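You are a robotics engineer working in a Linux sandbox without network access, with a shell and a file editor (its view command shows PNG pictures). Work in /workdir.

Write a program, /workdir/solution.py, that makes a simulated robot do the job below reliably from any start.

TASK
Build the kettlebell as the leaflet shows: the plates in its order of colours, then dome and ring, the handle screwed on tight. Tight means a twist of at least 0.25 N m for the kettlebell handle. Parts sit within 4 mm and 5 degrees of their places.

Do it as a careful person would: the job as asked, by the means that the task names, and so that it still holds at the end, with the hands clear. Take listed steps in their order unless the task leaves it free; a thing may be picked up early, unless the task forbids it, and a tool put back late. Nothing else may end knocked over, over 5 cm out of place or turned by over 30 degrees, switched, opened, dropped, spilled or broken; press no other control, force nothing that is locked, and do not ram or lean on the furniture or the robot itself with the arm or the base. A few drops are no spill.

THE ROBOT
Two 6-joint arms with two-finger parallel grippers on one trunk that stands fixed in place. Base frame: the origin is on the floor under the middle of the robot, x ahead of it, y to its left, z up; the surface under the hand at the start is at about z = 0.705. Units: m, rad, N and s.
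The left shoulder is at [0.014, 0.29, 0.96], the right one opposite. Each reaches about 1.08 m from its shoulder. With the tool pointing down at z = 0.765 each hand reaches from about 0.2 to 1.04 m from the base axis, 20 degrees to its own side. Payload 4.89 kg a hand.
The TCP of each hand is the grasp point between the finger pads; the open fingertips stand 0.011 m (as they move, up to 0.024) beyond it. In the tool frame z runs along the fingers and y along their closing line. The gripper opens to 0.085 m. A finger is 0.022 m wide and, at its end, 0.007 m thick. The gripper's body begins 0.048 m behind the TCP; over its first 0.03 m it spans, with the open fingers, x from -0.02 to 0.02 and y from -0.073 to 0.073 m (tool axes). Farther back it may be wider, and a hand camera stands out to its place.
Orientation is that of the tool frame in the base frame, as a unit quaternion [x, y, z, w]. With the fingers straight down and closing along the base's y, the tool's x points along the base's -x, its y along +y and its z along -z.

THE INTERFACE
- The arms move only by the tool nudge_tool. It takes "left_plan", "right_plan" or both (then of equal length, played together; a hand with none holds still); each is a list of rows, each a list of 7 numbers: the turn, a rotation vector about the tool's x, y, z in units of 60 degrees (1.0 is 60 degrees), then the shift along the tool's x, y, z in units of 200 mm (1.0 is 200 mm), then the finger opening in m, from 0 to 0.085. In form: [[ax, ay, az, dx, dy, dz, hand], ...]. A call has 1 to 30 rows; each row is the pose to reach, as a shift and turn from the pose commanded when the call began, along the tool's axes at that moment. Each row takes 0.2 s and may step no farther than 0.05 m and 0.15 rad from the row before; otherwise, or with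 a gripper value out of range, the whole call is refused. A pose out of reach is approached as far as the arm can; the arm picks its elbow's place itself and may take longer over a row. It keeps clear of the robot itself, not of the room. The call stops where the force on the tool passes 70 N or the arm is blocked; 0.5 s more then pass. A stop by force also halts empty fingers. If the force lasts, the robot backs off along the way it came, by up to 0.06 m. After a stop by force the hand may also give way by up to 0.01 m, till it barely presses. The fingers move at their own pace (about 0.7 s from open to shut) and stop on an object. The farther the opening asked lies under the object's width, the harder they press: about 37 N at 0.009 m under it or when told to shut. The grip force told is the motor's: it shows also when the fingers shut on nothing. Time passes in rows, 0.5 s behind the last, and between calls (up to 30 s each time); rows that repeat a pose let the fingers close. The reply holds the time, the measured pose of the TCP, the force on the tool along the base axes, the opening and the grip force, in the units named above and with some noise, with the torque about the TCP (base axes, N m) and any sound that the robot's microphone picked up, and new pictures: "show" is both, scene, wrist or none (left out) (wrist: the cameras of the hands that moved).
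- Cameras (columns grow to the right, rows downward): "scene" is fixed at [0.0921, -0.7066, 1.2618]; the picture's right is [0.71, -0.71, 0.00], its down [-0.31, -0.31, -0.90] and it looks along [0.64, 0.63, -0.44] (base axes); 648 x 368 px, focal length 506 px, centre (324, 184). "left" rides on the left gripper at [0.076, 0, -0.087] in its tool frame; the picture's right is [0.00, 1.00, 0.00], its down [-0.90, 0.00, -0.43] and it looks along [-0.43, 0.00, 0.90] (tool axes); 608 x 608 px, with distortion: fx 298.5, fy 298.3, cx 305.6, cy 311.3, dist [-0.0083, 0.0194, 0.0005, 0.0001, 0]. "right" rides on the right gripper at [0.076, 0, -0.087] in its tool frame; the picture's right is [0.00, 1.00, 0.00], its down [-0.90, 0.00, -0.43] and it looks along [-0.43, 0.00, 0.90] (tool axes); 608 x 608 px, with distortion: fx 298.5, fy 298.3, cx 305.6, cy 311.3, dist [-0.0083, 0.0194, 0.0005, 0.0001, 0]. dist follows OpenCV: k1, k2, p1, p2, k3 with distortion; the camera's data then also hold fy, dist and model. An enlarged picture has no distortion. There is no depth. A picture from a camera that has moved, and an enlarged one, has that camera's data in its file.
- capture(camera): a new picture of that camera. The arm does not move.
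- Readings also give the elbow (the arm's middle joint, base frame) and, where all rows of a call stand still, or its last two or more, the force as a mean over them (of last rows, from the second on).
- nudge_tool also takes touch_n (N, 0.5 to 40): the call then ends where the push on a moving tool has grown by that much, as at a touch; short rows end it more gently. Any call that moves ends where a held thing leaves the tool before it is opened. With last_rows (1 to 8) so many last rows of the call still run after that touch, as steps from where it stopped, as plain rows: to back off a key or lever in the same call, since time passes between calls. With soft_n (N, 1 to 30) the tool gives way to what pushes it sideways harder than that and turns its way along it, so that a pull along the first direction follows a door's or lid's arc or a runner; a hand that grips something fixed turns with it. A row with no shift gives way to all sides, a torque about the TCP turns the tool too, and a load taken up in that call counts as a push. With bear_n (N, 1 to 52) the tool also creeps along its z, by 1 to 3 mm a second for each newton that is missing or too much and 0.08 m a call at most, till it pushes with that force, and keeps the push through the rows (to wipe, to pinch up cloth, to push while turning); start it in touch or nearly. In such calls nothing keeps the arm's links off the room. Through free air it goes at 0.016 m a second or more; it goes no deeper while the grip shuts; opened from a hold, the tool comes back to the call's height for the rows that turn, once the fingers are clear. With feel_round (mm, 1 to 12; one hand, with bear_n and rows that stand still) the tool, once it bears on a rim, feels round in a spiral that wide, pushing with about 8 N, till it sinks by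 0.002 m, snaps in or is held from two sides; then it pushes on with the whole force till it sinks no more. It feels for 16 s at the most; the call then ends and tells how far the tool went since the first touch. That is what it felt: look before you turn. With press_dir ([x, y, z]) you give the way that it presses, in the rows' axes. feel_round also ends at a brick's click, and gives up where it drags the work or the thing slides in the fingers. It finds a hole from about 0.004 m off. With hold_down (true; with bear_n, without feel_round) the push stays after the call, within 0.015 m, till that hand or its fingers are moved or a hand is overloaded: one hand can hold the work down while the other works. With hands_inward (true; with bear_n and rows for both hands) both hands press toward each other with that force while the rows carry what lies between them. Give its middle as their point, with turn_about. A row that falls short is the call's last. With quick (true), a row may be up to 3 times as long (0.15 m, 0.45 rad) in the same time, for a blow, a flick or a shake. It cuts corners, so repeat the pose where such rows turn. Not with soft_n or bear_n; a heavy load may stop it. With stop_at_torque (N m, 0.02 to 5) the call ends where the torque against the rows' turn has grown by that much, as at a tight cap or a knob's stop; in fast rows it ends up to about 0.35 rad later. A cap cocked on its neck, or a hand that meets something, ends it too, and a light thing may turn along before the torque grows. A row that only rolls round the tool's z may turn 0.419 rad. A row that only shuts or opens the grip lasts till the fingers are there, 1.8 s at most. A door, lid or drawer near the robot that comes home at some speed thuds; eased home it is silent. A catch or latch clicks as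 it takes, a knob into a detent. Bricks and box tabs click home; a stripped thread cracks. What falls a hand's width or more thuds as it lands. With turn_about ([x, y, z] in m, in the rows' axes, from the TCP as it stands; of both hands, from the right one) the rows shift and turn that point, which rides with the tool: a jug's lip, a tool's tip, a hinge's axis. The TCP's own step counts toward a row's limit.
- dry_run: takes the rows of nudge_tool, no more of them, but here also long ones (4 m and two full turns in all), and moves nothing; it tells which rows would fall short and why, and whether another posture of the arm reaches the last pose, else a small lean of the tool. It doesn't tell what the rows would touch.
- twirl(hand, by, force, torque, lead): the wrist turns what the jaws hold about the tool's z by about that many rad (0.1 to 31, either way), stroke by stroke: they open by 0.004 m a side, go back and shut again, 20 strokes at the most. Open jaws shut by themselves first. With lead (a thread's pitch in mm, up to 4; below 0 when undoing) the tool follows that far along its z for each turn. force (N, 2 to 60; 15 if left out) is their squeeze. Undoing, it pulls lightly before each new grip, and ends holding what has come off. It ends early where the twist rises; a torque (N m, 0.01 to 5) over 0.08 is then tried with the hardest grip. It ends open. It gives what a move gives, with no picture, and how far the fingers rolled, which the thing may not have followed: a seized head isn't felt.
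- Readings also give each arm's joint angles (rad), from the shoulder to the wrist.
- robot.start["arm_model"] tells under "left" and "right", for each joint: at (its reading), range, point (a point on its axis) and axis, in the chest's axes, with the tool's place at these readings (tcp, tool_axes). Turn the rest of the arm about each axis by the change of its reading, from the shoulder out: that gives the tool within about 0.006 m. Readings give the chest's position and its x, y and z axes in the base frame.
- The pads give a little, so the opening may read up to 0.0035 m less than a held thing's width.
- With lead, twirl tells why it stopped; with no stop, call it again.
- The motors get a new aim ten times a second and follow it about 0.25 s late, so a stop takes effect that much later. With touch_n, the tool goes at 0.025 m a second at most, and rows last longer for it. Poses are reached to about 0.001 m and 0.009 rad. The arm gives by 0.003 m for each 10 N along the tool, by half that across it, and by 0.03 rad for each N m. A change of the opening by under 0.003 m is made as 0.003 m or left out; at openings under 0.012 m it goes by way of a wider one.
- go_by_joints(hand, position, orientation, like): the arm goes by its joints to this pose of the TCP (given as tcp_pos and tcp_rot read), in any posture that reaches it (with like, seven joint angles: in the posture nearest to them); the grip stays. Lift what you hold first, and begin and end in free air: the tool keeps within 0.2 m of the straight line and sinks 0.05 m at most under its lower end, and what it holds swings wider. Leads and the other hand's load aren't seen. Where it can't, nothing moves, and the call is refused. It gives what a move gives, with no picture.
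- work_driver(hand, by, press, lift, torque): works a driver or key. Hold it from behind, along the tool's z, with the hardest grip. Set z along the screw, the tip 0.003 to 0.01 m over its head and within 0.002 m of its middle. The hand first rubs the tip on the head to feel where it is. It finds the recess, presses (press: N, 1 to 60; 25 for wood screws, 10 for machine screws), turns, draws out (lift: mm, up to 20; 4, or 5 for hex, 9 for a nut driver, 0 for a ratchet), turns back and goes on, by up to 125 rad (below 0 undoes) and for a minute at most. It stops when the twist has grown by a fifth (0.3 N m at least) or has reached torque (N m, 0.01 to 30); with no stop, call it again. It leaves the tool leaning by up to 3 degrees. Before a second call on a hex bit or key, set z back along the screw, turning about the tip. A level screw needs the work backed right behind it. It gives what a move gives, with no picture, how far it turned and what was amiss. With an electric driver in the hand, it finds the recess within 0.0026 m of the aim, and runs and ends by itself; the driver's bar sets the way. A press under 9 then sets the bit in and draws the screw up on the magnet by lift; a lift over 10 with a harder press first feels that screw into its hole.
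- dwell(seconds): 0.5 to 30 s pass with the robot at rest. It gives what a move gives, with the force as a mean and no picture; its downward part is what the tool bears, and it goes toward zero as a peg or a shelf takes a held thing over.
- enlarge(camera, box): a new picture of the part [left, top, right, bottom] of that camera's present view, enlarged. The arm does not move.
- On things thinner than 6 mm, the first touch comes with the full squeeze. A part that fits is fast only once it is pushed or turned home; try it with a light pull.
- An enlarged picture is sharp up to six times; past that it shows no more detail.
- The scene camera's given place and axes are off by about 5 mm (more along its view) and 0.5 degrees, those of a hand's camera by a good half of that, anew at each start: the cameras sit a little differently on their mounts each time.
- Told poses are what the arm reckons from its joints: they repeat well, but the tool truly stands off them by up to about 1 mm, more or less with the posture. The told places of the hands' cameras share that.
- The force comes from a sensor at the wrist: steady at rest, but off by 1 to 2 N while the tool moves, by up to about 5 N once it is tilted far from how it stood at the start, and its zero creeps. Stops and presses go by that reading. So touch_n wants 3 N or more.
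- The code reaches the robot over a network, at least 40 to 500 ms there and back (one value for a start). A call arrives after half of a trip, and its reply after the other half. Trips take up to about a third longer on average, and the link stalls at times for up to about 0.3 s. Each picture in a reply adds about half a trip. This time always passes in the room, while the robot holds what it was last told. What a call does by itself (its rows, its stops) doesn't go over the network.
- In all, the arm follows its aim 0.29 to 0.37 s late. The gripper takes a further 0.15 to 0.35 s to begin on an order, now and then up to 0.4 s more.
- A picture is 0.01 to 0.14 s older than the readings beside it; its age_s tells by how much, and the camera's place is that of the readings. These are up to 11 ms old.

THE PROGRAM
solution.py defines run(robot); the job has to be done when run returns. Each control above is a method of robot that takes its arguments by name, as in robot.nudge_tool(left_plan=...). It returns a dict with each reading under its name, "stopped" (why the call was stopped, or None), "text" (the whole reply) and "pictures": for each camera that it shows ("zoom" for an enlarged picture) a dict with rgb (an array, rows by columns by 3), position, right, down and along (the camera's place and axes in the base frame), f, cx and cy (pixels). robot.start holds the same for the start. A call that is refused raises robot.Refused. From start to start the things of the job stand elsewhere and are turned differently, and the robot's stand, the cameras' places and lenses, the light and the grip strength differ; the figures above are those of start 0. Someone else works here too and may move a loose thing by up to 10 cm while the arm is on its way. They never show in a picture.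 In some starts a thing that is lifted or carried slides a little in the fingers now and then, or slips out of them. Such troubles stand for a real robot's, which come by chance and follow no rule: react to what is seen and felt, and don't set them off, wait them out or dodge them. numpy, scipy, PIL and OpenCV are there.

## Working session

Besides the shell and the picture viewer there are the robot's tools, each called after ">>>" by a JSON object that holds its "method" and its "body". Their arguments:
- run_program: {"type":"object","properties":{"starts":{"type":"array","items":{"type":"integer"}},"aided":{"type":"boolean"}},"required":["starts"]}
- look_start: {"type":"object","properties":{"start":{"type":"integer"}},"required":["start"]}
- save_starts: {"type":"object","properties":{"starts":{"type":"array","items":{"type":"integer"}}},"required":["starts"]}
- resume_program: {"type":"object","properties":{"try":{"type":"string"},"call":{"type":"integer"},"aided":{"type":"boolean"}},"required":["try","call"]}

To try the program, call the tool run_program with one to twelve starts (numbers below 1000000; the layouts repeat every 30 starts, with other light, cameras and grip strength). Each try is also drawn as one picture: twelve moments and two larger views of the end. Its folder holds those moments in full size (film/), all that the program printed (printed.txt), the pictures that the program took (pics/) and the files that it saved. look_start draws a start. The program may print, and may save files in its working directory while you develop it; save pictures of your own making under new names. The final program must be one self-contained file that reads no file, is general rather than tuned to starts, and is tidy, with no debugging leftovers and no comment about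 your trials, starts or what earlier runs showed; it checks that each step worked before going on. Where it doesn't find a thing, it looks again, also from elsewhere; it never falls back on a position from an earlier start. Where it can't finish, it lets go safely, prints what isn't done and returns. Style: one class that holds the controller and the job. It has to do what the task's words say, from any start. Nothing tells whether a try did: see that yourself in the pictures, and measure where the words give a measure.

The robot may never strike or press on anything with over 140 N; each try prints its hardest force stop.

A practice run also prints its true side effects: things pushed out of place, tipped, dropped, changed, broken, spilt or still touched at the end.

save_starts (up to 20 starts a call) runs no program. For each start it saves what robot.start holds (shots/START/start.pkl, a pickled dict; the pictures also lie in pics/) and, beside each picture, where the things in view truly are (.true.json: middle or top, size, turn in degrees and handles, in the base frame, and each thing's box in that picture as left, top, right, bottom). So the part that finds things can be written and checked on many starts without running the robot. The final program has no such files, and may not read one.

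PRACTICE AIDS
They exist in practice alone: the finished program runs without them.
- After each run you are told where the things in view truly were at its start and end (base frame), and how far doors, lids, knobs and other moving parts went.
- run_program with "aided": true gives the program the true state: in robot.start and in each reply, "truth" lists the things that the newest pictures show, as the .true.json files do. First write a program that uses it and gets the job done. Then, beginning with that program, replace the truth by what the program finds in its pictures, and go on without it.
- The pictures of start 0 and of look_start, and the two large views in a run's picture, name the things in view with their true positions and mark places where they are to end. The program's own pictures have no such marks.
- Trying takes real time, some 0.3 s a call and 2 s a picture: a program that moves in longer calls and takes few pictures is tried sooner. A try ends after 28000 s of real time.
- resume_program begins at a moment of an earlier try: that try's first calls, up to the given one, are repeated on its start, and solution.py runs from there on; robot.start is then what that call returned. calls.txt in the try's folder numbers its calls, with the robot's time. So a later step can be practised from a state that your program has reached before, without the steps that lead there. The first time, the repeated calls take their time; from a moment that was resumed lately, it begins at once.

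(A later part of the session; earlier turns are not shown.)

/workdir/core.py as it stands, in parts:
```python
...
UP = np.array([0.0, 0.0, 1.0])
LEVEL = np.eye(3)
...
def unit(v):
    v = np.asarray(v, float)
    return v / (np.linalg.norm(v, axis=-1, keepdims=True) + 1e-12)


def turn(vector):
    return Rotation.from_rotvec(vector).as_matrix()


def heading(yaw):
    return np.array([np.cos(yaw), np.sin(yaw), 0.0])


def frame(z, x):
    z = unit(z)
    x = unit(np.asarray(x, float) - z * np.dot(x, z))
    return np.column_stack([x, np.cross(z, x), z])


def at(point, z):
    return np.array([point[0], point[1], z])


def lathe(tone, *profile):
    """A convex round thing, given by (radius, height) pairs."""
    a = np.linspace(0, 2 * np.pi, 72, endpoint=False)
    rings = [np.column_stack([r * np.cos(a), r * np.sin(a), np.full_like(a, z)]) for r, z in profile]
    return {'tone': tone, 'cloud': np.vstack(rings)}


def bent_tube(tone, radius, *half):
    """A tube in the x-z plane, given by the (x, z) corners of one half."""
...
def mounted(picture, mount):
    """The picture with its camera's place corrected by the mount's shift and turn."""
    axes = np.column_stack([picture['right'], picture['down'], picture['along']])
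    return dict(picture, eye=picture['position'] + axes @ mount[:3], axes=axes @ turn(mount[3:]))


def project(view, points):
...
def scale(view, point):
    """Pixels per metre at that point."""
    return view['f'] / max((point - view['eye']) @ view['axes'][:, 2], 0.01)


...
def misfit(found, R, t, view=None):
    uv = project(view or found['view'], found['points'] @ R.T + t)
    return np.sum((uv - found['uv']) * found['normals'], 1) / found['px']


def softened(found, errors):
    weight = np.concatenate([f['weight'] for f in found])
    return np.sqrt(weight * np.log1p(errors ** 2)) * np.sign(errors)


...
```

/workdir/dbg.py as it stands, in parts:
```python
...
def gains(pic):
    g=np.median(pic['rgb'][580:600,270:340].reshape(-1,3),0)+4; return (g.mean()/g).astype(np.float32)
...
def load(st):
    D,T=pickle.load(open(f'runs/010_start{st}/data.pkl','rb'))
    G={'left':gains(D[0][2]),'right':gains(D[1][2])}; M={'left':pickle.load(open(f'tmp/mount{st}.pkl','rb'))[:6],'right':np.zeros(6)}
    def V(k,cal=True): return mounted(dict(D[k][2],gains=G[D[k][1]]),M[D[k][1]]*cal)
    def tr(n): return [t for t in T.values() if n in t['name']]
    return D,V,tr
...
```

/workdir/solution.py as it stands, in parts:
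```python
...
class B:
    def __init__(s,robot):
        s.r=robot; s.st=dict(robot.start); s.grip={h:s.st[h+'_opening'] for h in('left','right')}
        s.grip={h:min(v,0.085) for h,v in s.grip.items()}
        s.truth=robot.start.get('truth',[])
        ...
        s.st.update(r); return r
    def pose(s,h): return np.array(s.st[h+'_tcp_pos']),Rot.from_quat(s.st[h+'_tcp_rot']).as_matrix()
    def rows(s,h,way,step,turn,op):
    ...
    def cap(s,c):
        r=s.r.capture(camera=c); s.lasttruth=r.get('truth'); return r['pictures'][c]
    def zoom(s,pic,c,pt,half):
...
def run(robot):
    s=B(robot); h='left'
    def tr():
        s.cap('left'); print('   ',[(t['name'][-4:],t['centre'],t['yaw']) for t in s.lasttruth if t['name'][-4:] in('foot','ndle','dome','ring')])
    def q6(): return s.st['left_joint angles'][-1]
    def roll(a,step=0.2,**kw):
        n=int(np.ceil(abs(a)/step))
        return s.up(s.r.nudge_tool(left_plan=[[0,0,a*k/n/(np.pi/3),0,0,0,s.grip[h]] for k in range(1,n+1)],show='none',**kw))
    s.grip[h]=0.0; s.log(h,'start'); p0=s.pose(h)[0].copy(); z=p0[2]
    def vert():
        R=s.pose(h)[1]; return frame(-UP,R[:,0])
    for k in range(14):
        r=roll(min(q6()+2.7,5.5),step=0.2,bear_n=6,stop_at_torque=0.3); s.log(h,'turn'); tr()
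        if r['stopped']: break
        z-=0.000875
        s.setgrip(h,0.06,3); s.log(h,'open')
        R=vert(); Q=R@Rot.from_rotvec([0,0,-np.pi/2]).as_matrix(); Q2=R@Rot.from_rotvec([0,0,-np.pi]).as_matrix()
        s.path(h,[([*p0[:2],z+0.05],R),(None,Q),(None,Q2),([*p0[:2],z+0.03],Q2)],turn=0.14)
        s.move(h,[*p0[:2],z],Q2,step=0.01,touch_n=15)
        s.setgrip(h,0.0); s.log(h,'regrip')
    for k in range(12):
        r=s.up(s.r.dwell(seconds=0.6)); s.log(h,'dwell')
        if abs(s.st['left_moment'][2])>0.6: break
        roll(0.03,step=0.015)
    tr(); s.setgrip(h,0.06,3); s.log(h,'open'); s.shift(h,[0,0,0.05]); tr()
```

View /workdir/tmp/b.png

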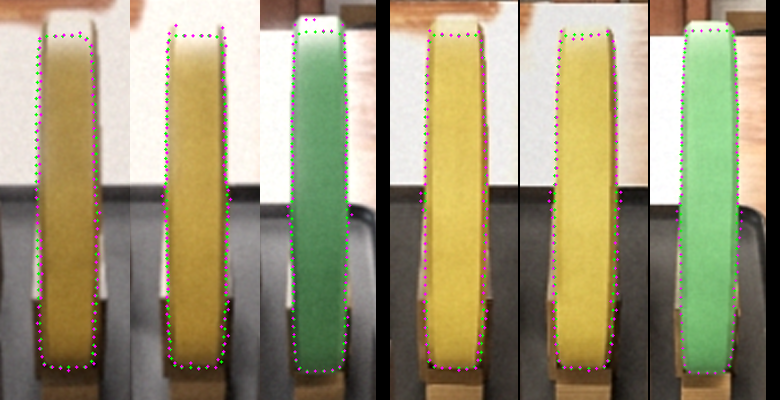

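```bash
cd /workdir && cat > job.py <<'E'


# ---------------------------------------------------------------- the kit

TABLE, TRAY, FOOT_TOP, ROD_TOP = 0.705, 0.709, 0.727, 0.900
THICK = 0.016
RADII = {'yellow': 0.0555, 'green': 0.0635, 'blue': 0.0695, 'red': 0.0725}
PLATES = {c: lathe(c, (r - 0.0015, -0.008), (r, -0.0065), (r, 0.0065), (r - 0.0015, 0.008)) for c, r in RADII.items()}
FOOT = lathe('dark', (0.044, 0), (0.052, 0.0205), (0.0505, 0.022))
TIP = lathe('pale', (0.006, 0.190), (0.00375, 0.195))
DOME = lathe('dark', (0.0475, 0), (0.0475, 0.003), (0.022, 0.030))
RING = lathe('orange', (0.021, 0), (0.021, 0.012), (0.020, 0.013))
HANDLE = bent_tube('dark', 0.0117, (0.012, 0.0203), (0.054, 0.0468), (0.060, 0.058), (0.0607, 0.075),
                   (0.0592, 0.0847), (0.0505, 0.0965), (0.041, 0.103))
NECK = lathe('dark', (0.022, 0), (0.022, 0.026))

# Parts that the left hand takes from above: shape, height, gripped width, finger opening, TCP over its underside.
TOP_PARTS = {'dome': (DOME, 0.030, 0.044, 0.070, 0.035),
             'ring': (RING, 0.013, 0.042, 0.062, 0.024),
             'handle': (HANDLE, 0.116, 0.024, 0.060, 0.106)}

LEFT_BASE, LEFT_REACH = np.array([0.06, 0.42]), 0.84
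PITCH, TIGHT = 0.00175, 0.5
FLAT = frame([1, 0, 0], [0, 1, 0])


def downward(yaw):
    """Fingers down, with the camera on the side opposite to the yaw."""
    return frame(-UP, -heading(yaw))


def forward(yaw, pitch=0.17):
    """Fingers ahead and a little down, with the camera on top."""
    return frame(heading(yaw) * np.cos(pitch) - UP * np.sin(pitch), UP)


def on_edge(yaw):
    return frame(heading(yaw + np.pi / 2), UP)


def standing(z):
    """Places an upright thing by x, y and, if given, yaw."""
    return lambda x: (turn(UP * np.sum(x[2:])), at(x, z))


def apart(a, b):
    return np.hypot(a[0] - b[0], a[1] - b[1])


def check(condition, fault):
    if not condition:
        raise RuntimeError(fault)


class KettlebellBuilder:
    """The right hand threads the plates under the left camera; the left hand adds dome, ring and handle."""

    def __init__(self, robot):
        self.robot = robot
        self.state = dict(robot.start)
        self.opening, self.mount, self.rig, self.gains = {}, {}, {}, {}
        for hand in ('left', 'right'):
            picture = robot.start['pictures'][hand]
            p, R = self.pose(hand)
            view = mounted(picture, np.zeros(6))
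            grey = np.median(picture['rgb'][580:600, 270:340].reshape(-1, 3), 0) + 4
            self.gains[hand] = (grey.mean() / grey).astype(np.float32)
            self.rig[hand] = dict(view, eye=(view['eye'] - p) @ R, axes=R.T @ view['axes'])
            self.opening[hand], self.mount[hand] = 0.085, np.zeros(6)
        self.rod = None
        self.top = (FOOT, TABLE)
        self.height = FOOT_TOP
        self.rack = []
        self.parts = {}

    # ------------------------------------------------------------ moving

    def pose(self, hand):
        return np.array(self.state[hand + '_tcp_pos']), Rotation.from_quat(self.state[hand + '_tcp_rot']).as_matrix()

    def play(self, hand, rows, **options):
        """Plays (turn, shift) rows given in the tool's axes; gives the reason if they were stopped."""
        plan = [[*map(float, np.append(np.array(w) * 3 / np.pi, np.array(d) / 0.2)), self.opening[hand]]
                for w, d in rows]
        self.state.update(self.robot.nudge_tool(**{hand + '_plan': plan}, show='none', **options))
        return self.state['stopped']

    def move(self, hand, *way, step=0.04, **options):
        """Follows straight lines through the (position, rotation) poses; gives the reason if stopped."""
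        p, R = origin, axes = self.pose(hand)
        poses = []
        for q, Q in way:
            w = Rotation.from_matrix(R.T @ Q).as_rotvec()
            n = int(max(np.linalg.norm(q - p) / step, np.linalg.norm(w) / 0.13)) + 1
            poses += [(p + (q - p) * k / n, R @ turn(w * k / n)) for k in range(1, n + 1)]
            p, R = q, Q
        poses.append(poses[-1])
        for k in range(0, len(poses), 30):
            rows = [(Rotation.from_matrix(axes.T @ Q).as_rotvec(), (q - origin) @ axes) for q, Q in poses[k:k + 30]]
            if self.play(hand, rows, **options):
                break
            origin, axes = poses[k:k + 30][-1]
        return self.state['stopped']

    def go(self, hand, *way, **options):
        """A move that has to arrive."""
        stopped = self.move(hand, *way, **options)
        check(not stopped, f'the {hand} hand was {stopped}')
        check(np.linalg.norm(self.pose(hand)[0] - way[-1][0]) < 0.012, f'the {hand} hand fell short')

    def ease(self, hand, *way, touch=12):
        """A slow move among things, which ends at a touch."""
        self.go(hand, *way, step=0.02, touch_n=touch)

    def shifted(self, hand, by):
        p, R = self.pose(hand)
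        return p + by, R

    def lifted(self, hand, z):
        p, R = self.pose(hand)
        return at(p, max(p[2], z)), R

    def left_yaw(self, R):
        """The left tool's yaw, counted within the range of its wrist."""
        return (np.arctan2(-R[0, 1], R[1, 1]) + 3.6) % (2 * np.pi) - 3.6

    def travel(self, hand, pose, z):
        """Rises to z, crosses over there and comes to the pose."""
        p, R = first = self.lifted(hand, z)
        way = [first, (at(pose[0], max(pose[0][2], z)), pose[1]), pose]
        yaws = self.left_yaw(R), self.left_yaw(pose[1])
        if hand == 'left' and abs(yaws[0] - yaws[1]) > 2.5:
            way.insert(1, ((p + way[1][0]) / 2, downward(np.mean(yaws))))
        self.go(hand, *way)

    def set_fingers(self, hand, opening):
        self.opening[hand] = opening
        self.play(hand, [(np.zeros(3), np.zeros(3))] * 2)

    def holds(self, hand, width):
        return self.opening[hand] == 0 and abs(self.state[hand + '_opening'] - width) < 0.005

    def grasp(self, hand, width, name):
        self.set_fingers(hand, 0.0)
        if not self.holds(hand, width):
            self.play(hand, [(np.zeros(3), np.zeros(3))] * 4)
        check(self.holds(hand, width), f'the fingers did not get the {name}')

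    # ------------------------------------------------------------ looking

    def aimed(self, hand, eye, target, side, off=0.26):
        """The pose with the camera at eye, on that side of the tool, and the target off the tool's axis by off."""
        R = frame(np.subtract(target, eye), side) @ turn([0, off, 0])
        return eye - R @ self.rig[hand]['eye'], R

    def look(self, hand, point=None, radius=None):
        """A picture from that hand, enlarged to the given ball if there is one."""
        if point is None:
            picture = self.robot.capture(camera=hand)['pictures'][hand]
        else:
            p, R = self.pose(hand)
            rig = self.rig[hand]
            view = dict(rig, eye=p + R @ rig['eye'], axes=R @ rig['axes'])
            size = min(rig['rgb'].shape[:2])
            half = int(np.clip(radius * scale(view, point), size / 12, size / 2))
            u, v = np.clip(project(view, point), half, size - half).astype(int).tolist()
            picture = self.robot.enlarge(camera=hand, box=[u - half, v - half, u + half, v + half])['pictures']['zoom']
        return mounted(dict(picture, gains=self.gains[hand]), self.mount[hand])

    def survey(self, hand, y, x=0.58):
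        """A wide view of the table, with the fingers blanked out."""
        side = [-1, 0, 0] if hand == 'left' else UP
        self.travel(hand, self.aimed(hand, np.array([x, y, 1.22]), [0.76, y, TABLE], side), 0.96)
        view = self.look(hand)
        return dict(view, rgb=view['rgb'][:350])

    def calibrate(self, hand, sights, free):
        """Fits the camera's mount, and the foot's place within free, to outlines of the foot and the rod's tip."""
        found = []
        for view, shape in sights:
            start = search(view, shape, at(self.rod, TABLE), (0.012, 0.012), band=0.001)[0][1]
            _, quality, (edge,) = fit([(view, shape)], lambda x: (LEVEL, x), start, [0.005] * 3,
                                      0.004 if shape is FOOT else 0.0012, 0.0008)
            found += [edge] if quality > 0.25 else []
        check(len(found) >= 0.75 * len(sights), 'the foot is not where it was seen')

        def errors(x):
            return [misfit(f, LEVEL, at(x[6:], TABLE), mounted(f['view'], x[:6])) for f in found]

        guess, spread = np.append(np.zeros(6), self.rod[:2]), np.array([0.003] * 3 + [0.005] * 3 + [free] * 2)
        x = guess
        for tolerance in (0.003, 0.0005):
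            x = least_squares(lambda y: np.append(0.2 * softened(found, np.concatenate(errors(y)) / tolerance),
                                                  (y - guess) / spread), x, x_scale=spread).x
        check(max(np.median(abs(e)) for e in errors(x)) < 0.002, 'the views of the foot do not agree')
        self.mount[hand], self.rod = x[:6], at(x[6:], 0)

    def find_stack(self):
        """Searches the table for the foot, or for what lies uppermost on it."""
        shape, z = self.top
        for y, x in ((0.15, 0.58), (0.05, 0.52), (0.25, 0.62)):
            view = self.survey('left', y, x)
            for score, place, _ in search(view, shape, np.array([0.75, 0.05, z]), (0.25, 0.3))[:3]:
                found, quality, _ = fit([(view, shape)], standing(z), place[:2], [0.01] * 2, 0.006, 0.003)
                if score > 0.65 and quality > 0.45:
                    self.rod = at(found, 0)
                    return
        check(False, 'the foot was not found')

    def over_rod(self, yaw=np.pi / 2, off=0.17, z=1.13):
        return self.aimed('left', at(self.rod, z), self.rod, -heading(yaw), off)

    def tip_seen(self, view):
        """The place of the rod's tip near where it is expected, or None."""
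        start = search(view, TIP, at(self.rod, TABLE), (0.004, 0.004), band=0.0008)[0][1]
        place, quality, _ = fit([(view, TIP)], standing(TABLE), start[:2], [0.002] * 2, 0.0012, 0.0008)
        return at(place, 0) if quality > 0.3 else None

    def watch_rod(self):
        """Brings the left camera over the rod and measures where it stands, also if it has been moved."""
        shape, z = self.top
        for _ in range(4):
            pose = self.over_rod()
            if np.linalg.norm(self.pose('left')[0] - pose[0]) > 0.003:
                self.travel('left', pose, 0.96)
            view = self.look('left', at(self.rod, z), 0.085)
            place, quality, _ = fit([(view, shape)], standing(z), self.rod[:2], [0.01] * 2, 0.008, 0.003)
            if quality < 0.4:
                self.find_stack()
            elif apart(place, self.rod) > 0.003:
                self.rod = at(place, 0)
            else:
                tip = self.tip_seen(view)
                if tip is not None and apart(tip, place) < 0.002:
                    self.rod = tip
                return
        check(False, 'the rod could not be made out')

    def survey_rack(self, y=-0.27, x=0.58):
        """Lists the plates that stand on edge in one row."""
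        view, seen = self.survey('right', y, x), []
        turns = [on_edge(a) for a in np.radians(np.arange(-40, 41, 10))]
        for colour, shape in PLATES.items():
            z, taken = TRAY + RADII[colour], []
            for score, place, R in search(view, shape, np.array([0.75, -0.25, z]), (0.25, 0.3), turns):
                if score > 0.4 and all(apart(place, other) > 0.05 for other in taken):
                    taken.append(place)
                    found, quality, _ = fit([(view, shape)], lambda p: (on_edge(p[2]), at(p, z)),
                                            [*place[:2], np.arctan2(-R[0, 2], R[1, 2])], [0.01, 0.01, 0.1], 0.006, 0.002)
                    if quality > 0.3:
                        seen.append({'colour': colour, 'centre': at(found, z), 'yaw': found[2], 'merit': score + quality})

        def row(first):
            return [p for p in seen if abs((p['centre'] - first['centre']) @ heading(first['yaw'])) < 0.02
                    and abs(p['yaw'] - first['yaw']) < 0.15 and apart(p['centre'], first['centre']) < 0.26]

        self.rack = max(map(row, seen), key=lambda plates: sum(p['merit'] for p in plates), default=[])
        yaw = np.median([p['yaw'] for p in self.rack] or [0])
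        for plate in self.rack:
            plate['yaw'] = yaw

    def survey_parts(self, wanted):
        """Finds the dome, the ring and the handle, as far as they are not yet on the rod."""
        for y, x in ((0.3, 0.58), (0.2, 0.66), (0.42, 0.54), (0.05, 0.56)):
            view = self.survey('left', y, x)
            for name in list(self.parts):
                shape = TOP_PARTS[name][0]
                turns = [turn(UP * a) for a in np.radians(np.arange(0, 180, 10) if shape is HANDLE else [0])]
                best, self.parts[name] = 0.9, None
                for score, place, R in search(view, shape, np.array([0.73, y, TRAY]), (0.25, 0.3), turns)[:8]:
                    found, quality, _ = fit([(view, shape)], standing(TRAY), [*place[:2], np.arctan2(R[1, 0], R[0, 0])],
                                            [0.01, 0.01, 0.1], 0.006, 0.003)
                    if score + quality > best and apart(found, self.rod) > 0.08:
                        best, self.parts[name] = score + quality, found
            if self.parts[wanted] is not None:
                return
        check(False, f'the {wanted} was not found')

    # ------------------------------------------------------------ getting ready

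    def turn_right_hand_forward(self):
        """Puts the right arm into the posture in which its fingers point ahead."""
        self.travel('right', (np.array([0.48, -0.40, 1.08]), downward(0)), 1.0)
        self.state.update(self.robot.go_by_joints(
            hand='right', position=[0.55, -0.3, 1.0], like=[0, 0, 0, 2.0, 0.4, -1.57, 0],
            orientation=Rotation.from_matrix(forward(0, 0)).as_quat().tolist()))
        check(self.pose('right')[1][0, 2] > 0.95, 'the right hand does not point ahead')

    def pull_foot_near(self):
        """Sets the foot nearer if the left hand could not work above it."""
        if apart(self.rod, LEFT_BASE) <= LEFT_REACH:
            return
        R, z = forward(0), max(0.79, self.height + 0.025)
        self.opening['right'] = 0.05
        self.travel('right', (at(self.rod, 0.9) - 0.17 * heading(0), R), 0.95)
        shape, base = self.top
        place, quality, _ = fit([(self.look('right'), shape)], standing(base), self.rod[:2], [0.01] * 2, 0.02)
        check(quality > 0.3, 'the foot is not where it was seen')
        grip = at((place + self.rod[:2]) / 2, z)
        y = max([grip[1]] + [min(p['centre'][1] + 0.155, grip[1] + 0.03) for p in self.rack])
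        goal = np.array([LEFT_BASE[0] + np.sqrt((LEFT_REACH - 0.012) ** 2 - (y - LEFT_BASE[1]) ** 2), y, z])
        self.ease('right', (grip - 0.1 * R[:, 2], R), (grip, R))
        self.grasp('right', 0.012, 'rod')
        self.go('right', (grip + 0.01 * UP, R), (goal + 0.01 * UP, R), (goal, R), step=0.005)
        self.rod = at(goal, 0)
        self.set_fingers('right', 0.05)
        self.ease('right', (goal - 0.06 * heading(0), R))
        self.go('right', (goal - 0.13 * heading(0), R), (at(goal, 0.95) - 0.15 * heading(0), R))

    def set_up(self):
        """Finds the foot and learns from it how both hand cameras really sit."""
        self.find_stack()
        self.pull_foot_near()
        self.travel('right', (np.array([0.5, -0.3, 1.0]), forward(0)), 0.95)
        sights = []
        for yaw, off, z in ((-1.9, 0, 1.04), (1.2, 0, 1.04), (2.1, 0.55, 1.06), (np.pi / 2, 0.17, 1.13)):
            self.travel('left', self.over_rod(yaw, off, z), 0.95)
            view = self.look('left', at(self.rod, FOOT_TOP), 0.075)
            sights += [(view, FOOT), (view, TIP)]
        self.calibrate('left', sights, 0.02)
        sights = []
        for eye, side, off in (([-0.28, -0.05, 1.04], UP, 0.1), ([-0.19, 0.05, 0.93], [0, 1, 0], 0.3),
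                               ([-0.18, 0.0, 0.92], UP, 0.45)):
            self.travel('right', self.aimed('right', self.rod + eye, at(self.rod, FOOT_TOP), side, off), 0.8)
            sights.append((self.look('right', at(self.rod, FOOT_TOP), 0.085), FOOT))
        self.calibrate('right', sights, 0.0002)
        self.survey_rack()

    # ------------------------------------------------------------ plates

    def choose_plate(self, colour):
        """A plate of that colour, by choice one without bigger neighbours, and how near its middle the TCP may go."""
        for y, x in ((-0.27, 0.58), (-0.15, 0.55), (-0.38, 0.55)):
            if not any(p['colour'] == colour for p in self.rack):
                self.survey_rack(y, x)

        def room(plate):
            near = [RADII[p['colour']] - 0.015 for p in self.rack if apart(p['centre'], plate['centre']) < 0.06]
            return max(near + [0.05])

        plates = [p for p in self.rack if p['colour'] == colour]
        check(plates, f'no {colour} plate was found')
        plate = min(plates, key=lambda p: (room(p), p['centre'][1]))
        return plate, room(plate)

    def take_plate(self, colour):
        """Pinches a plate from the front and lifts it out of the rack."""
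        plate, depth = self.choose_plate(colour)
        others, self.rack = [p for p in self.rack if p is not plate], []
        centre, yaw = plate['centre'], plate['yaw']
        R = forward(yaw)
        self.opening['right'] = 0.025
        self.travel('right', (at(centre - 0.16 * R[:, 2], 0.9), R), 0.94)
        self.ease('right', (centre - 0.125 * R[:, 2], R))
        found, quality, _ = fit([(self.look('right', centre, 0.1), PLATES[colour])],
                                lambda x: (on_edge(yaw), centre + x[0] * heading(yaw) + x[1] * R[:, 1]),
                                [0, 0], [0.0004, 0.01], 0.008)
        check(quality > 0.55, f'the {colour} plate is not where it was seen')
        grip = centre + found[1] * R[:, 1] - depth * R[:, 2]
        self.ease('right', (grip - 0.05 * R[:, 2], R), (grip, R), touch=7)
        self.grasp('right', THICK, 'plate')
        self.go('right', (grip + 0.05 * UP, R), step=0.015)
        self.go('right', (at(grip, 0.96), R))
        check(self.holds('right', THICK), 'the plate slipped out')
        self.rack = others
        return depth

    def centre_plate(self, colour, depth):
        """Steers the held plate's middle over the rod, as the left camera sees it."""
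        self.go('right', (at(self.rod, 0.935) - depth * heading(0), FLAT), (at(self.rod, 0.922) - depth * heading(0), FLAT))
        for _ in range(6):
            p = self.pose('right')[0]
            view = self.look('left', at(self.rod, p[2]), 0.1)
            start = search(view, PLATES[colour], at(self.rod, p[2]), (0.03, 0.03), band=0.003)[0][1]
            found, quality, _ = fit([(view, PLATES[colour])], lambda x: (LEVEL, x), start, [0.005] * 3, 0.005, 0.001)
            check(quality > 0.4 and self.holds('right', THICK), 'the held plate is not seen over the rod')
            error = at(self.rod - found, 0)
            if np.linalg.norm(error) < 0.0008:
                return p + error
            self.go('right', (p + error, FLAT))
        return self.pose('right')[0]

    def lower_on_rod(self, hand, pose, entry, touch):
        """Lowers the held part to the pose, giving way sideways; feels for the hole if it lands above entry."""
        goal, R = pose
        for _ in range(4):
            before = np.array(self.state[hand + '_force'])
            if not self.move(hand, (goal, R), step=0.02, touch_n=touch):
                return
            p = self.pose(hand)[0]
            if p[2] > entry:
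                self.play(hand, [(np.zeros(3), np.zeros(3))] * 2, bear_n=8, feel_round=6, press_dir=(-UP @ R).tolist())
                p = self.pose(hand)[0]
                check(p[2] < entry, 'the hole did not meet the rod')
            elif p[2] < goal[2] + 0.006:
                return
            goal = at(p + 0.00015 * (self.state[hand + '_force'] - before), goal[2])
        check(False, 'the part jams on the rod')

    def add_plate(self, colour):
        depth = self.take_plate(colour)
        p = self.pose('right')[0]
        self.go('right', (np.array([self.rod[0] - depth, min(p[1], self.rod[1] - 0.15), 0.95]), FLAT))
        self.watch_rod()
        p = self.centre_plate(colour, depth)
        self.go('right', (at(p, 0.916), FLAT))
        z = max(0.772, self.height + 0.031)
        self.lower_on_rod('right', (at(p, z), FLAT), ROD_TOP + 0.004, 10)
        view = self.look('left', at(self.rod, z), 0.085)
        check(self.tip_seen(view) is not None, 'the rod does not show through the plate')
        self.set_fingers('right', 0.024)
        self.go('right', self.shifted('right', -0.07 * heading(0)), step=0.01)
        self.go('right', self.lifted('right', 0.94))
        self.confirm(PLATES[colour], self.height + THICK / 2, THICK)

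    def confirm(self, shape, z, height):
        """Checks from above that the part lies on the stack, and counts it in."""
        view = self.look('left', at(self.rod, z), 0.085)
        found, quality, _ = fit([(view, shape)], lambda x: (LEVEL, x), at(self.rod, z), [0.005, 0.005, 0.02], 0.005, 0.002)
        check(quality > 0.4 and apart(found, self.rod) < 0.004 and abs(found[2] - z) < 0.012, 'the part is not seated')
        self.top, self.height = (shape, z), self.height + height

    # ------------------------------------------------------------ dome, ring and handle

    def free_yaw(self, name):
        """The left tool's yaw at which the hand keeps farthest from the other parts."""
        place, (_, _, _, opening, rise) = self.parts[name], TOP_PARTS[name]
        if name == 'handle':
            return -np.pi / 2 + (place[2] % np.pi - np.pi / 2)
        things = [lathe('', *[(0.075, z) for z in np.arange(TABLE, self.height, 0.02)])['cloud'] + self.rod]
        for other, x in self.parts.items():
            if other != name and x is not None:
                R, t = standing(TRAY)(x)
                things.append(TOP_PARTS[other][0].get('cloud', HANDLE['spine']) @ R.T + t)
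        fingers = [(0, s * (opening / 2 + 0.008), z) for s in (-1, 1) for z in (0.015, -0.01)]
        body = [(x, y, z) for x in (-0.02, 0.02) for y in np.linspace(-0.07, 0.07, 7) for z in (-0.035, -0.07)]
        hand, things = np.array(fingers + body + [(0.076, 0, -0.07), (-0.06, 0, -0.1)]), np.vstack(things)

        def merit(yaw):
            points = hand @ downward(yaw).T + at(place, TRAY + rise)
            return min(np.linalg.norm(points[:, None] - things, axis=2).min(), 0.05) - 0.004 * abs(yaw)

        return max(np.radians(np.arange(-120, 121, 10)), key=merit)

    def take_part(self, name):
        """Takes the dome, the ring or the handle from above and lifts it."""
        shape, _, width, opening, rise = TOP_PARTS[name]
        self.survey_parts(name)
        place, R = self.parts[name], downward(self.free_yaw(name))
        self.opening['left'] = opening
        near = at(LEFT_BASE - place[:2], 0) if False else unit(at(LEFT_BASE - place[:2], 0))
        inward = near * max(apart(place, LEFT_BASE) - LEFT_REACH, 0)
        self.travel('left', (at(place, 0.96) + inward, R), 0.96)
        self.go('left', (at(place, 0.88), R))
        if shape is not HANDLE:
            self.ease('left', (at(place, 0.81), R))
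        place, quality, _ = fit([(self.look('left'), shape)], standing(TRAY), place, [0.01, 0.01, 0.1], 0.008, 0.002)
        check(quality > 0.35, f'the {name} is not where it was seen')
        self.parts[name] = place
        if shape is HANDLE:
            R = downward(self.free_yaw(name))
        grip = at(place, TRAY + rise)
        self.ease('left', (grip + 0.045 * UP, R), (grip, R), touch=8)
        self.grasp('left', width, name)
        self.go('left', (grip + 0.04 * UP, R), step=0.015)
        self.go('left', (at(grip, 0.84 + rise) + inward, R))
        check(self.holds('left', width), f'the {name} slipped out')

    def held_place(self, name, view):
        """Where the middle of the held part's underside is, and how the part leans about the fingers' closing line."""
        shape, rise = TOP_PARTS[name][0], TOP_PARTS[name][4]
        p, R = self.pose('left')
        upright = R @ np.diag([1.0, -1.0, -1.0])

        def place(x):
            Q = upright @ turn([0, x[3], 0])
            return Q, p + upright @ x[:3] - rise * Q[:, 2]

        shapes = [HANDLE, NECK] if shape is HANDLE else [shape]
        x, quality, _ = fit([(view, s) for s in shapes], place, np.zeros(4), [0.005, 0.001, 0.005, 0.05], 0.012)
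        check(quality > 0.25, f'the {name} is not seen in the hand')
        return place(x)[1], x[3]

    def add_cap(self, name):
        """Puts the dome or the ring on the rod."""
        shape, height, width, opening, rise = TOP_PARTS[name]
        self.take_part(name)
        self.watch_rod()
        R = downward(np.pi / 2)
        self.go('left', (at(self.rod, ROD_TOP + 0.015 + rise), R))
        under, _ = self.held_place(name, self.look('left'))
        p = self.pose('left')[0]
        p, rise = p + at(self.rod - under, 0), p[2] - under[2]
        self.go('left', (at(p, ROD_TOP + 0.008 + rise), R))
        self.lower_on_rod('left', (at(p, self.height + rise - 0.003), R), ROD_TOP - 0.004 + rise, 6)
        self.set_fingers('left', opening)
        self.travel('left', self.over_rod(), 0.96)
        self.confirm(shape, self.height, height)
        del self.parts[name]

    def side_pose(self):
        """The right hand's pose for looking at the handle over the rod."""
        return self.aimed('right', at(self.rod, 1.08) - 0.26 * heading(0.2), at(self.rod, 0.95), UP)

    def add_handle(self):
        """Sets the handle on the rod's thread, as the right camera sees it from the side."""
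        rise = TOP_PARTS['handle'][4]
        self.watch_rod()
        self.take_part('handle')
        R = downward(np.pi / 2 + 0.2)
        self.travel('left', (at(self.rod, ROD_TOP + 0.02 + rise), R), ROD_TOP + 0.02 + rise)
        self.travel('right', self.side_pose(), 0.95)
        under, lean = self.held_place('handle', self.look('right', at(self.rod, 0.95), 0.13))
        p = self.pose('left')[0]
        p, rise = p + R[:, 0] * (R[:, 0] @ (self.rod - under)), p[2] - under[2]
        self.go('left', (at(p, ROD_TOP + 0.008 + rise), R))
        self.lower_on_rod('left', (at(p, ROD_TOP - 0.014 + rise), R), ROD_TOP - 0.004 + rise, 6)

    def twist(self, angle, step, **options):
        n = int(angle / step) + 1
        return self.play('left', [([0, 0, angle * k / n], np.zeros(3)) for k in range(1, n + 1)], **options)

    def screw_handle(self):
        """Turns the handle by half turns till it resists, then tightens it in small steps."""
        _, _, width, opening, _ = TOP_PARTS['handle']
        grip, turned = self.pose('left')[0], 0.0
        for _ in range(16):
            start = self.state['left_joint angles'][-1]
            stopped = self.twist(start + 2.55, 0.2, bear_n=6, stop_at_torque=0.2)
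            turned += start - self.state['left_joint angles'][-1]
            check(self.holds('left', width), 'the handle left the fingers')
            if stopped:
                break
            self.set_fingers('left', opening)
            yaw = self.left_yaw(self.pose('left')[1])
            p = grip - UP * PITCH * turned / (2 * np.pi)
            self.go('left', *[(p + 0.042 * UP, downward(yaw + a)) for a in (0, np.pi / 2, np.pi)])
            self.ease('left', (p, downward(yaw + np.pi)))
            self.grasp('left', width, 'handle')
        for _ in range(16):
            self.twist(0.03, 0.02)
            self.state.update(self.robot.dwell(seconds=0.6))
            if self.state['left_moment'][2] > TIGHT:
                break
        torque = self.state['left_moment'][2]
        self.set_fingers('left', opening)
        self.go('left', self.shifted('left', 0.045 * UP))
        check(torque > 0.35, 'the handle is not tight')
        print(f'The handle is tight at {torque:.2f} N m after {turned / (2 * np.pi):.1f} turns.')

    # ------------------------------------------------------------ the job

    def build(self):
        self.turn_right_hand_forward()
        self.survey_rack()
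        self.travel('left', self.aimed('left', np.array([0.62, 0.3, 1.2]), [1.05, 0.33, 0.85], -UP, 0.1), 1.0)
        self.look('left')
        self.set_up()
        for colour in ('yellow', 'green', 'blue', 'red', 'blue', 'green', 'yellow'):
            self.add_plate(colour)
        self.travel('right', (np.array([0.5, -0.3, 1.0]), forward(0)), 0.95)
        self.parts = dict.fromkeys(TOP_PARTS)
        self.add_cap('dome')
        self.add_cap('ring')
        self.add_handle()
        self.screw_handle()


def run(robot):
    KettlebellBuilder(robot).build()
E
sed -i 's/near = at(LEFT_BASE - place\[:2\], 0) if False else unit/near = unit/' job.py
cat > dev.py <<'E'


# ======== development wrapper (not part of the program) ========
import pickle, traceback, sys, functools
np.set_printoptions(precision=4, suppress=True, linewidth=200)
LOG = []
def log(*a):
    LOG.append(' '.join(str(x) for x in a))
def flush():
    open('log.txt', 'w').write('\n'.join(LOG) + '\n')
def where():
    f = sys._getframe(2); names = []
    while f:
        if 'self' in f.f_locals and f.f_code.co_name[0] != '<' and isinstance(f.f_locals['self'], KettlebellBuilder): names.append(f.f_code.co_name)
        f = f.f_back
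    return '<'.join(n for n in names if n not in ('play', 'move', 'go', 'build', 'look', 'attempt'))
class Spy:
    def __init__(s, r): s.r = r; s.start = r.start; s.Refused = r.Refused; s.n = 0; s.pics = {}; s.seen = {}; s.truth = []
    def __getattr__(s, name):
        def call(**kw):
            s.n += 1
            try: r = getattr(s.r, name)(**kw)
            except Exception as e:
                log(f'#{s.n} {name} REFUSED {e}'); raise
            if name in ('capture', 'enlarge'):
                for p in r['pictures'].values():
                    s.pics[s.n] = dict({k: v for k, v in p.items() if k != 'rgb'}, jpg=cv2.imencode('.png', p['rgb'])[1], hand=kw['camera'], truth=r.get('truth'), where=where(), pose=s.b.pose(kw['camera']), mount=s.b.mount[kw['camera']].copy(), gains=s.b.gains[kw['camera']], rod=s.b.rod)
                s.truth = r.get('truth') or []; ch = []
                for t in s.truth:
                    if any(k in t['name'] for k in ('foot', 'weight', 'dome', 'ring', 'handle', 'tray')):
                        key = (t['name'], t['size'][0]); c = np.array(t['centre'])
                        if not any(np.linalg.norm(c - o) < 0.0008 for o in s.seen.setdefault(key, [])):
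                            s.seen[key].append(c); ch.append(f"{t['name'].split()[-1]}{t['size'][0] if 'weight' in t['name'] else ''}{t['centre']} y{t['yaw']:.0f} t{t.get('tilt')}")
                log(f'#{s.n} {name} {kw["camera"]} {where()}', 'TRUTH ' + '; '.join(ch) if ch else '')
            else:
                h = 'right' if 'right_plan' in kw or kw.get('hand') == 'right' else 'left'
                R = Rotation.from_quat(r[h + '_tcp_rot']).as_matrix()
                ex = [l for l in r['text'].split('\n') if not l.startswith(('left_', 'right_', 'clock', 'chest')) and 'joints allow' not in l and l.strip()]
                log(f"#{s.n} [{r['clock']:.0f}] {h[0]} {where()} p", np.array(r[h + '_tcp_pos']), 'F', np.array(r[h + '_force']), 'M', np.array(r[h + '_moment']), 'op', r[h + '_opening'], 'q6', r[h + '_joint angles'][-1], '>> ' + ' | '.join(ex) if ex else '')
            return r
        return call
_fit = fit
def fit(*a, **k):
    r = _fit(*a, **k); log('     fit', where().split('<')[0], a[0][0][1]['tone'], r[0], f'q={r[1]:.2f}'); return r
_search = search
def search(*a, **k):
    r = _search(*a, **k); log('     search', a[1]['tone'], [(round(float(h[0]), 2), h[1][:2].round(4).tolist()) for h in r[:2]]); return r
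_check = check
def check(c, fault):
    if not c: log('  !! FAULT', fault)
    _check(c, fault)
CK = {}
def checkpoint(name):
    f = getattr(KettlebellBuilder, name)
    @functools.wraps(f)
    def g(b, *a):
        log(f'==== {name}{a} after call {b.robot.n}; rod', b.rod, 'mounts', (b.mount['left'] * 1000).round(1), (b.mount['right'] * 1000).round(1))
        CK[b.robot.n] = pickle.dumps({k: v for k, v in vars(b).items() if k not in ('robot', 'state', 'rig')} | {'rig': {h: dict(v, rgb=np.zeros((608, 608, 0))) for h, v in b.rig.items()}})
        return f(b, *a)
    setattr(KettlebellBuilder, name, g)
for n in ('set_up', 'add_plate', 'add_cap', 'add_handle', 'screw_handle'): checkpoint(n)
def run(robot):
    spy = Spy(robot)
    try:
        spy.b = b = KettlebellBuilder(spy); b.build()
    except Exception:
        t = traceback.format_exc(); log(t); print(t[-500:])
    finally:
        flush(); pickle.dump((spy.pics, CK), open('data.pkl', 'wb'))
E
cat > mk.sh <<'E'
#!/bin/bash
cd /workdir; cat core.py job.py > final.py; if [ "$1" = clean ]; then cp final.py solution.py; else cat final.py dev.py > solution.py; fi; python3 -c "import solution"
E
chmod +x mk.sh; ./mk.sh; python3 - <<'E'
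import pickle
s=pickle.load(open('/workdir/shots/0/start.pkl','rb')); print(s.keys()); print({k:(v if k!='rgb' else v.shape) for k,v in s['pictures']['left'].items()})
E
```

```text
dict_keys(['stopped', 'text', 'clock', 'left_tcp_pos', 'left_tcp_rot', 'left_force', 'left_moment', 'left_opening', 'left_gripper_force', 'left_joint angles', 'left_elbow', 'right_tcp_pos', 'right_tcp_rot', 'right_force', 'right_moment', 'right_opening', 'right_gripper_force', 'right_joint angles', 'right_elbow', 'chest position', 'chest axes', 'pictures', 'arm_model'])
{'position': array([0.4738, 0.1071, 1.1399]), 'right': array([ 3.e-04,  1.e+00, -6.e-04]), 'down': array([ 0.9022, -0.    ,  0.4313]), 'along': array([ 4.313e-01, -6.000e-04, -9.022e-01]), 'f': 298.5, 'cx': 305.6, 'cy': 311.3, 'fy': 298.3, 'dist': array([-0.0083,  0.0194,  0.0005,  0.0001,  0.    ]), 'model': 'radial', 'age_s': 0.049, 'rgb': (608, 608, 3)}
```

>>> {"method": "run_program", "body": {"starts": [2,9,23,27], "aided": true}}

```text
start 2: the program ran to its end; ended at 598 s after 266 calls; force stops 0; side effects: none; picture: runs/012_start2/film.png
truly, at the start (base frame, m): kettlebell foot middle [0.685, 0.124, 0.802], turned -101.0 degrees; weight plate middle [0.702, -0.058, 0.778], turned -90.0 degrees; weight plate middle [0.702, -0.097, 0.764], turned -90.0 degrees; weight plate middle [0.702, -0.136, 0.781], turned -90.0 degrees; weight plate middle [0.702, -0.175, 0.772], turned -90.0 degrees; weight plate middle [0.702, -0.214, 0.764], turned -90.0 degrees; weight plate middle [0.702, -0.253, 0.778], turned -90.0 degrees; weight plate middle [0.702, -0.292, 0.772], turned -90.0 degrees; kettlebell dome middle [0.705, 0.492, 0.724], turned -90.0 degrees; lock ring middle [0.675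, 0.347, 0.715], turned -90.0 degrees; kettlebell handle middle [0.77, 0.377, 0.767], turned -90.0 degrees; plate tray middle [0.702, -0.175, 0.725], turned -90.0 degrees; handle tray middle [0.73, 0.417, 0.716], turned -90.0 degrees; kettlebell leaflet middle [1.039, 0.422, 0.838], turned -82.0 degrees
truly, at the end (base frame, m): kettlebell foot middle [0.684, 0.124, 0.802], turned -102.0 degrees; weight plate middle [0.685, 0.125, 0.799], turned -81.0 degrees; weight plate middle [0.683, 0.124, 0.831], turned -78.0 degrees; weight plate middle [0.684, 0.124, 0.783], turned -80.0 degrees; weight plate middle [0.684, 0.125, 0.815], turned -82.0 degrees; weight plate middle [0.684, 0.125, 0.735], turned -89.0 degrees; weight plate middle [0.684, 0.124, 0.767], turned -80.0 degrees; weight plate middle [0.684, 0.124, 0.751], turned -82.0 degrees; kettlebell dome middle [0.684, 0.125, 0.854], turned 13.0 degrees; lock ring middle [0.684, 0.125, 0.875], turned -31.0 degrees; kettlebell handle middle [0.684, 0.124, 0.94], turned 79.0 degrees; plate tray middle [0.702, -0.176, 0.725], turned -90.0 degrees; handle tray middle [0.73, 0.417, 0.716], turned -90.0 degrees
truly, parts that move: coffee mill drawer slides from 0 (shut) to 75 (open) mm: 0 at the start, 0 to 0 on the way, 0 at the end; coffee mill crank turns from 0 (shut) to 360 (open) degrees: 0 at the start, 0 to 0 on the way, 0 at the end
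The handle is tight at 0.54 N m after 4.0 turns.

start 9: the program ran to its end; ended at 41 s after 17 calls; force stops 0; side effects: none; picture: runs/012_start9/film.png
truly, at the start (base frame, m): kettlebell foot middle [0.794, 0.017, 0.802], turned -97.0 degrees; weight plate middle [0.802, -0.158, 0.778], turned -90.0 degrees; weight plate middle [0.802, -0.197, 0.764], turned -90.0 degrees; weight plate middle [0.802, -0.236, 0.781], turned -90.0 degrees; weight plate middle [0.802, -0.275, 0.772], turned -90.0 degrees; weight plate middle [0.802, -0.314, 0.764], turned -90.0 degrees; weight plate middle [0.802, -0.353, 0.778], turned -90.0 degrees; weight plate middle [0.802, -0.392, 0.772], turned -90.0 degrees; kettlebell dome middle [0.8, 0.405, 0.724], turned -100.0 degrees; lock ring middle [0.746, 0.267, 0.715], turned -100.0 degrees; kettlebell handle middle [0.845, 0.28, 0.767], turned -100.0 degrees; plate tray middle [0.802, -0.275, 0.725], turned -90.0 degrees; handle tray middle [0.812, 0.326, 0.716], turned -100.0 degrees
truly, at the end (base frame, m): kettlebell foot middle [0.847, -0.059, 0.802], turned -98.0 degrees; weight plate middle [0.802, -0.158, 0.778], turned -90.0 degrees; weight plate middle [0.802, -0.197, 0.764], turned -90.0 degrees; weight plate middle [0.802, -0.236, 0.781], turned -90.0 degrees; weight plate middle [0.802, -0.275, 0.772], turned -90.0 degrees; weight plate middle [0.802, -0.314, 0.764], turned -90.0 degrees; weight plate middle [0.802, -0.353, 0.778], turned -90.0 degrees; weight plate middle [0.802, -0.392, 0.772], turned -90.0 degrees; kettlebell dome middle [0.8, 0.405, 0.724], turned -100.0 degrees; lock ring middle [0.746, 0.267, 0.715], turned -100.0 degrees; kettlebell handle middle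 [0.845, 0.28, 0.767], turned -100.0 degrees; handle tray middle [0.812, 0.326, 0.716], turned -100.0 degrees; plate tray middle [0.802, -0.275, 0.725], turned -90.0 degrees
n set_up
    self.calibrate('left', sights, 0.02)
    ~~~~~~~~~~~~~~^^^^^^^^^^^^^^^^^^^^^^
  File "solution.py", line 389, in calibrate
    check(len(found) >= 0.75 * len(sights), 'the foot is not where it was seen')
    ~~~~~^^^^^^^^^^^^^^^^^^^^^^^^^^^^^^^^^^^^^^^^^^^^^^^^^^^^^^^^^^^^^^^^^^^^^^^
  File "solution.py", line 825, in check
    _check(c, fault)
    ~~~~~~^^^^^^^^^^
  File "solution.py", line 256, in check
    raise RuntimeError(fault)
RuntimeError: the foot is not where it was seen

start 23: the program ran to its end; ended at 648 s after 271 calls; force stops 0; side effects: none; picture: runs/012_start23/film.png
truly, at the start (base frame, m): kettlebell foot middle [0.83, -0.062, 0.802], turned -66.0 degrees; weight plate middle [0.802, -0.208, 0.778], turned -90.0 degrees; weight plate middle [0.802, -0.247, 0.764], turned -90.0 degrees; weight plate middle [0.802, -0.286, 0.781], turned -90.0 degrees; weight plate middle [0.802, -0.325, 0.772], turned -90.0 degrees; weight plate middle [0.802, -0.364, 0.764], turned -90.0 degrees; weight plate middle [0.802, -0.403, 0.778], turned -90.0 degrees; weight plate middle [0.802, -0.442, 0.772], turned -90.0 degrees; kettlebell dome middle [0.811, 0.325, 0.724], turned -113.0 degrees; lock ring middle [0.727, 0.203, 0.715], turned -113.0 degrees; kettlebell handle middle [0.826, 0.193, 0.767], turned -113.0 degrees; handle tray middle [0.805, 0.246, 0.716], turned -113.0 degrees
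truly, at the end (base frame, m): kettlebell foot middle [0.742, -0.054, 0.802], turned -66.0 degrees; weight plate middle [0.742, -0.053, 0.799], turned -81.0 degrees; weight plate middle [0.741, -0.053, 0.831], turned -83.0 degrees; weight plate middle [0.741, -0.054, 0.783], turned -81.0 degrees; weight plate middle [0.741, -0.054, 0.815], turned -79.0 degrees; weight plate middle [0.741, -0.054, 0.735], turned -77.0 degrees; weight plate middle [0.74, -0.055, 0.767], turned -80.0 degrees; weight plate middle [0.742, -0.054, 0.751], turned -80.0 degrees; kettlebell dome middle [0.741, -0.053, 0.854], turned 7.0 degrees; lock ring middle [0.741, -0.053, 0.875], turned -31.0 degrees; kettlebell handle middle [0.742, -0.054, 0.94], turned 77.0 degrees; plate tray middle [0.802, -0.325, 0.725], turned -90.0 degrees; handle tray middle [0.805, 0.246, 0.716], turned -113.0 degrees
truly, parts that move: coffee mill drawer slides from 0 (shut) to 75 (open) mm: 0 at the start, 0 to 0 on the way, 0 at the end; coffee mill crank turns from 0 (shut) to 360 (open) degrees: 0 at the start, 0 to 0 on the way, 0 at the end
The handle is tight at 0.53 N m after 4.1 turns.

start 27: the program ran to its end; ended at 649 s after 271 calls; force stops 0; side effects: none; picture: runs/012_start27/film.png
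truly, at the start (base frame, m): kettlebell foot middle [0.72, 0.144, 0.802], turned -102.0 degrees; weight plate middle [0.658, -0.06, 0.778], turned -76.0 degrees; weight plate middle [0.667, -0.098, 0.764], turned -76.0 degrees; weight plate middle [0.676, -0.136, 0.781], turned -76.0 degrees; weight plate middle [0.685, -0.173, 0.772], turned -76.0 degrees; weight plate middle [0.695, -0.211, 0.764], turned -76.0 degrees; weight plate middle [0.704, -0.249, 0.778], turned -76.0 degrees; weight plate middle [0.713, -0.287, 0.772], turned -76.0 degrees; kettlebell dome middle [0.723, 0.478, 0.724], turned -106.0 degrees; lock ring middle [0.654, 0.347, 0.715], turned -106.0 degrees; kettlebell handle middle [0.753, 0.349, 0.767], turned -106.0 degrees; plate tray middle [0.685, -0.173, 0.725], turned -76.0 degrees; handle tray middle [0.726, 0.399, 0.716], turned -106.0 degrees
truly, at the end (base frame, m): kettlebell foot middle [0.719, 0.145, 0.802], turned -103.0 degrees; weight plate middle [0.72, 0.145, 0.799], turned -83.0 degrees; weight plate middle [0.719, 0.145, 0.831], turned -82.0 degrees; weight plate middle [0.719, 0.145, 0.783], turned -83.0 degrees; weight plate middle [0.72, 0.144, 0.815], turned -81.0 degrees; weight plate middle [0.719, 0.145, 0.735], turned -87.0 degrees; weight plate middle [0.719, 0.145, 0.767], turned -82.0 degrees; weight plate middle [0.719, 0.145, 0.751], turned -82.0 degrees; kettlebell dome middle [0.719, 0.145, 0.854], turned 3.0 degrees; lock ring middle [0.719, 0.145, 0.875], turned -27.0 degrees; kettlebell handle middle [0.719, 0.145, 0.94], turned 77.0 degrees; handle tray middle [0.726, 0.399, 0.716], turned -106.0 degrees; plate tray middle [0.686, -0.174, 0.725], turned -76.0 degrees
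truly, parts that move: coffee mill drawer slides from 0 (shut) to 75 (open) mm: 0 at the start, 0 to 0 on the way, 0 at the end; coffee mill crank turns from 0 (shut) to 360 (open) degrees: 0 at the start, 0 to 0 on the way, 0 at the end
The handle is tight at 0.52 N m after 4.0 turns.
```

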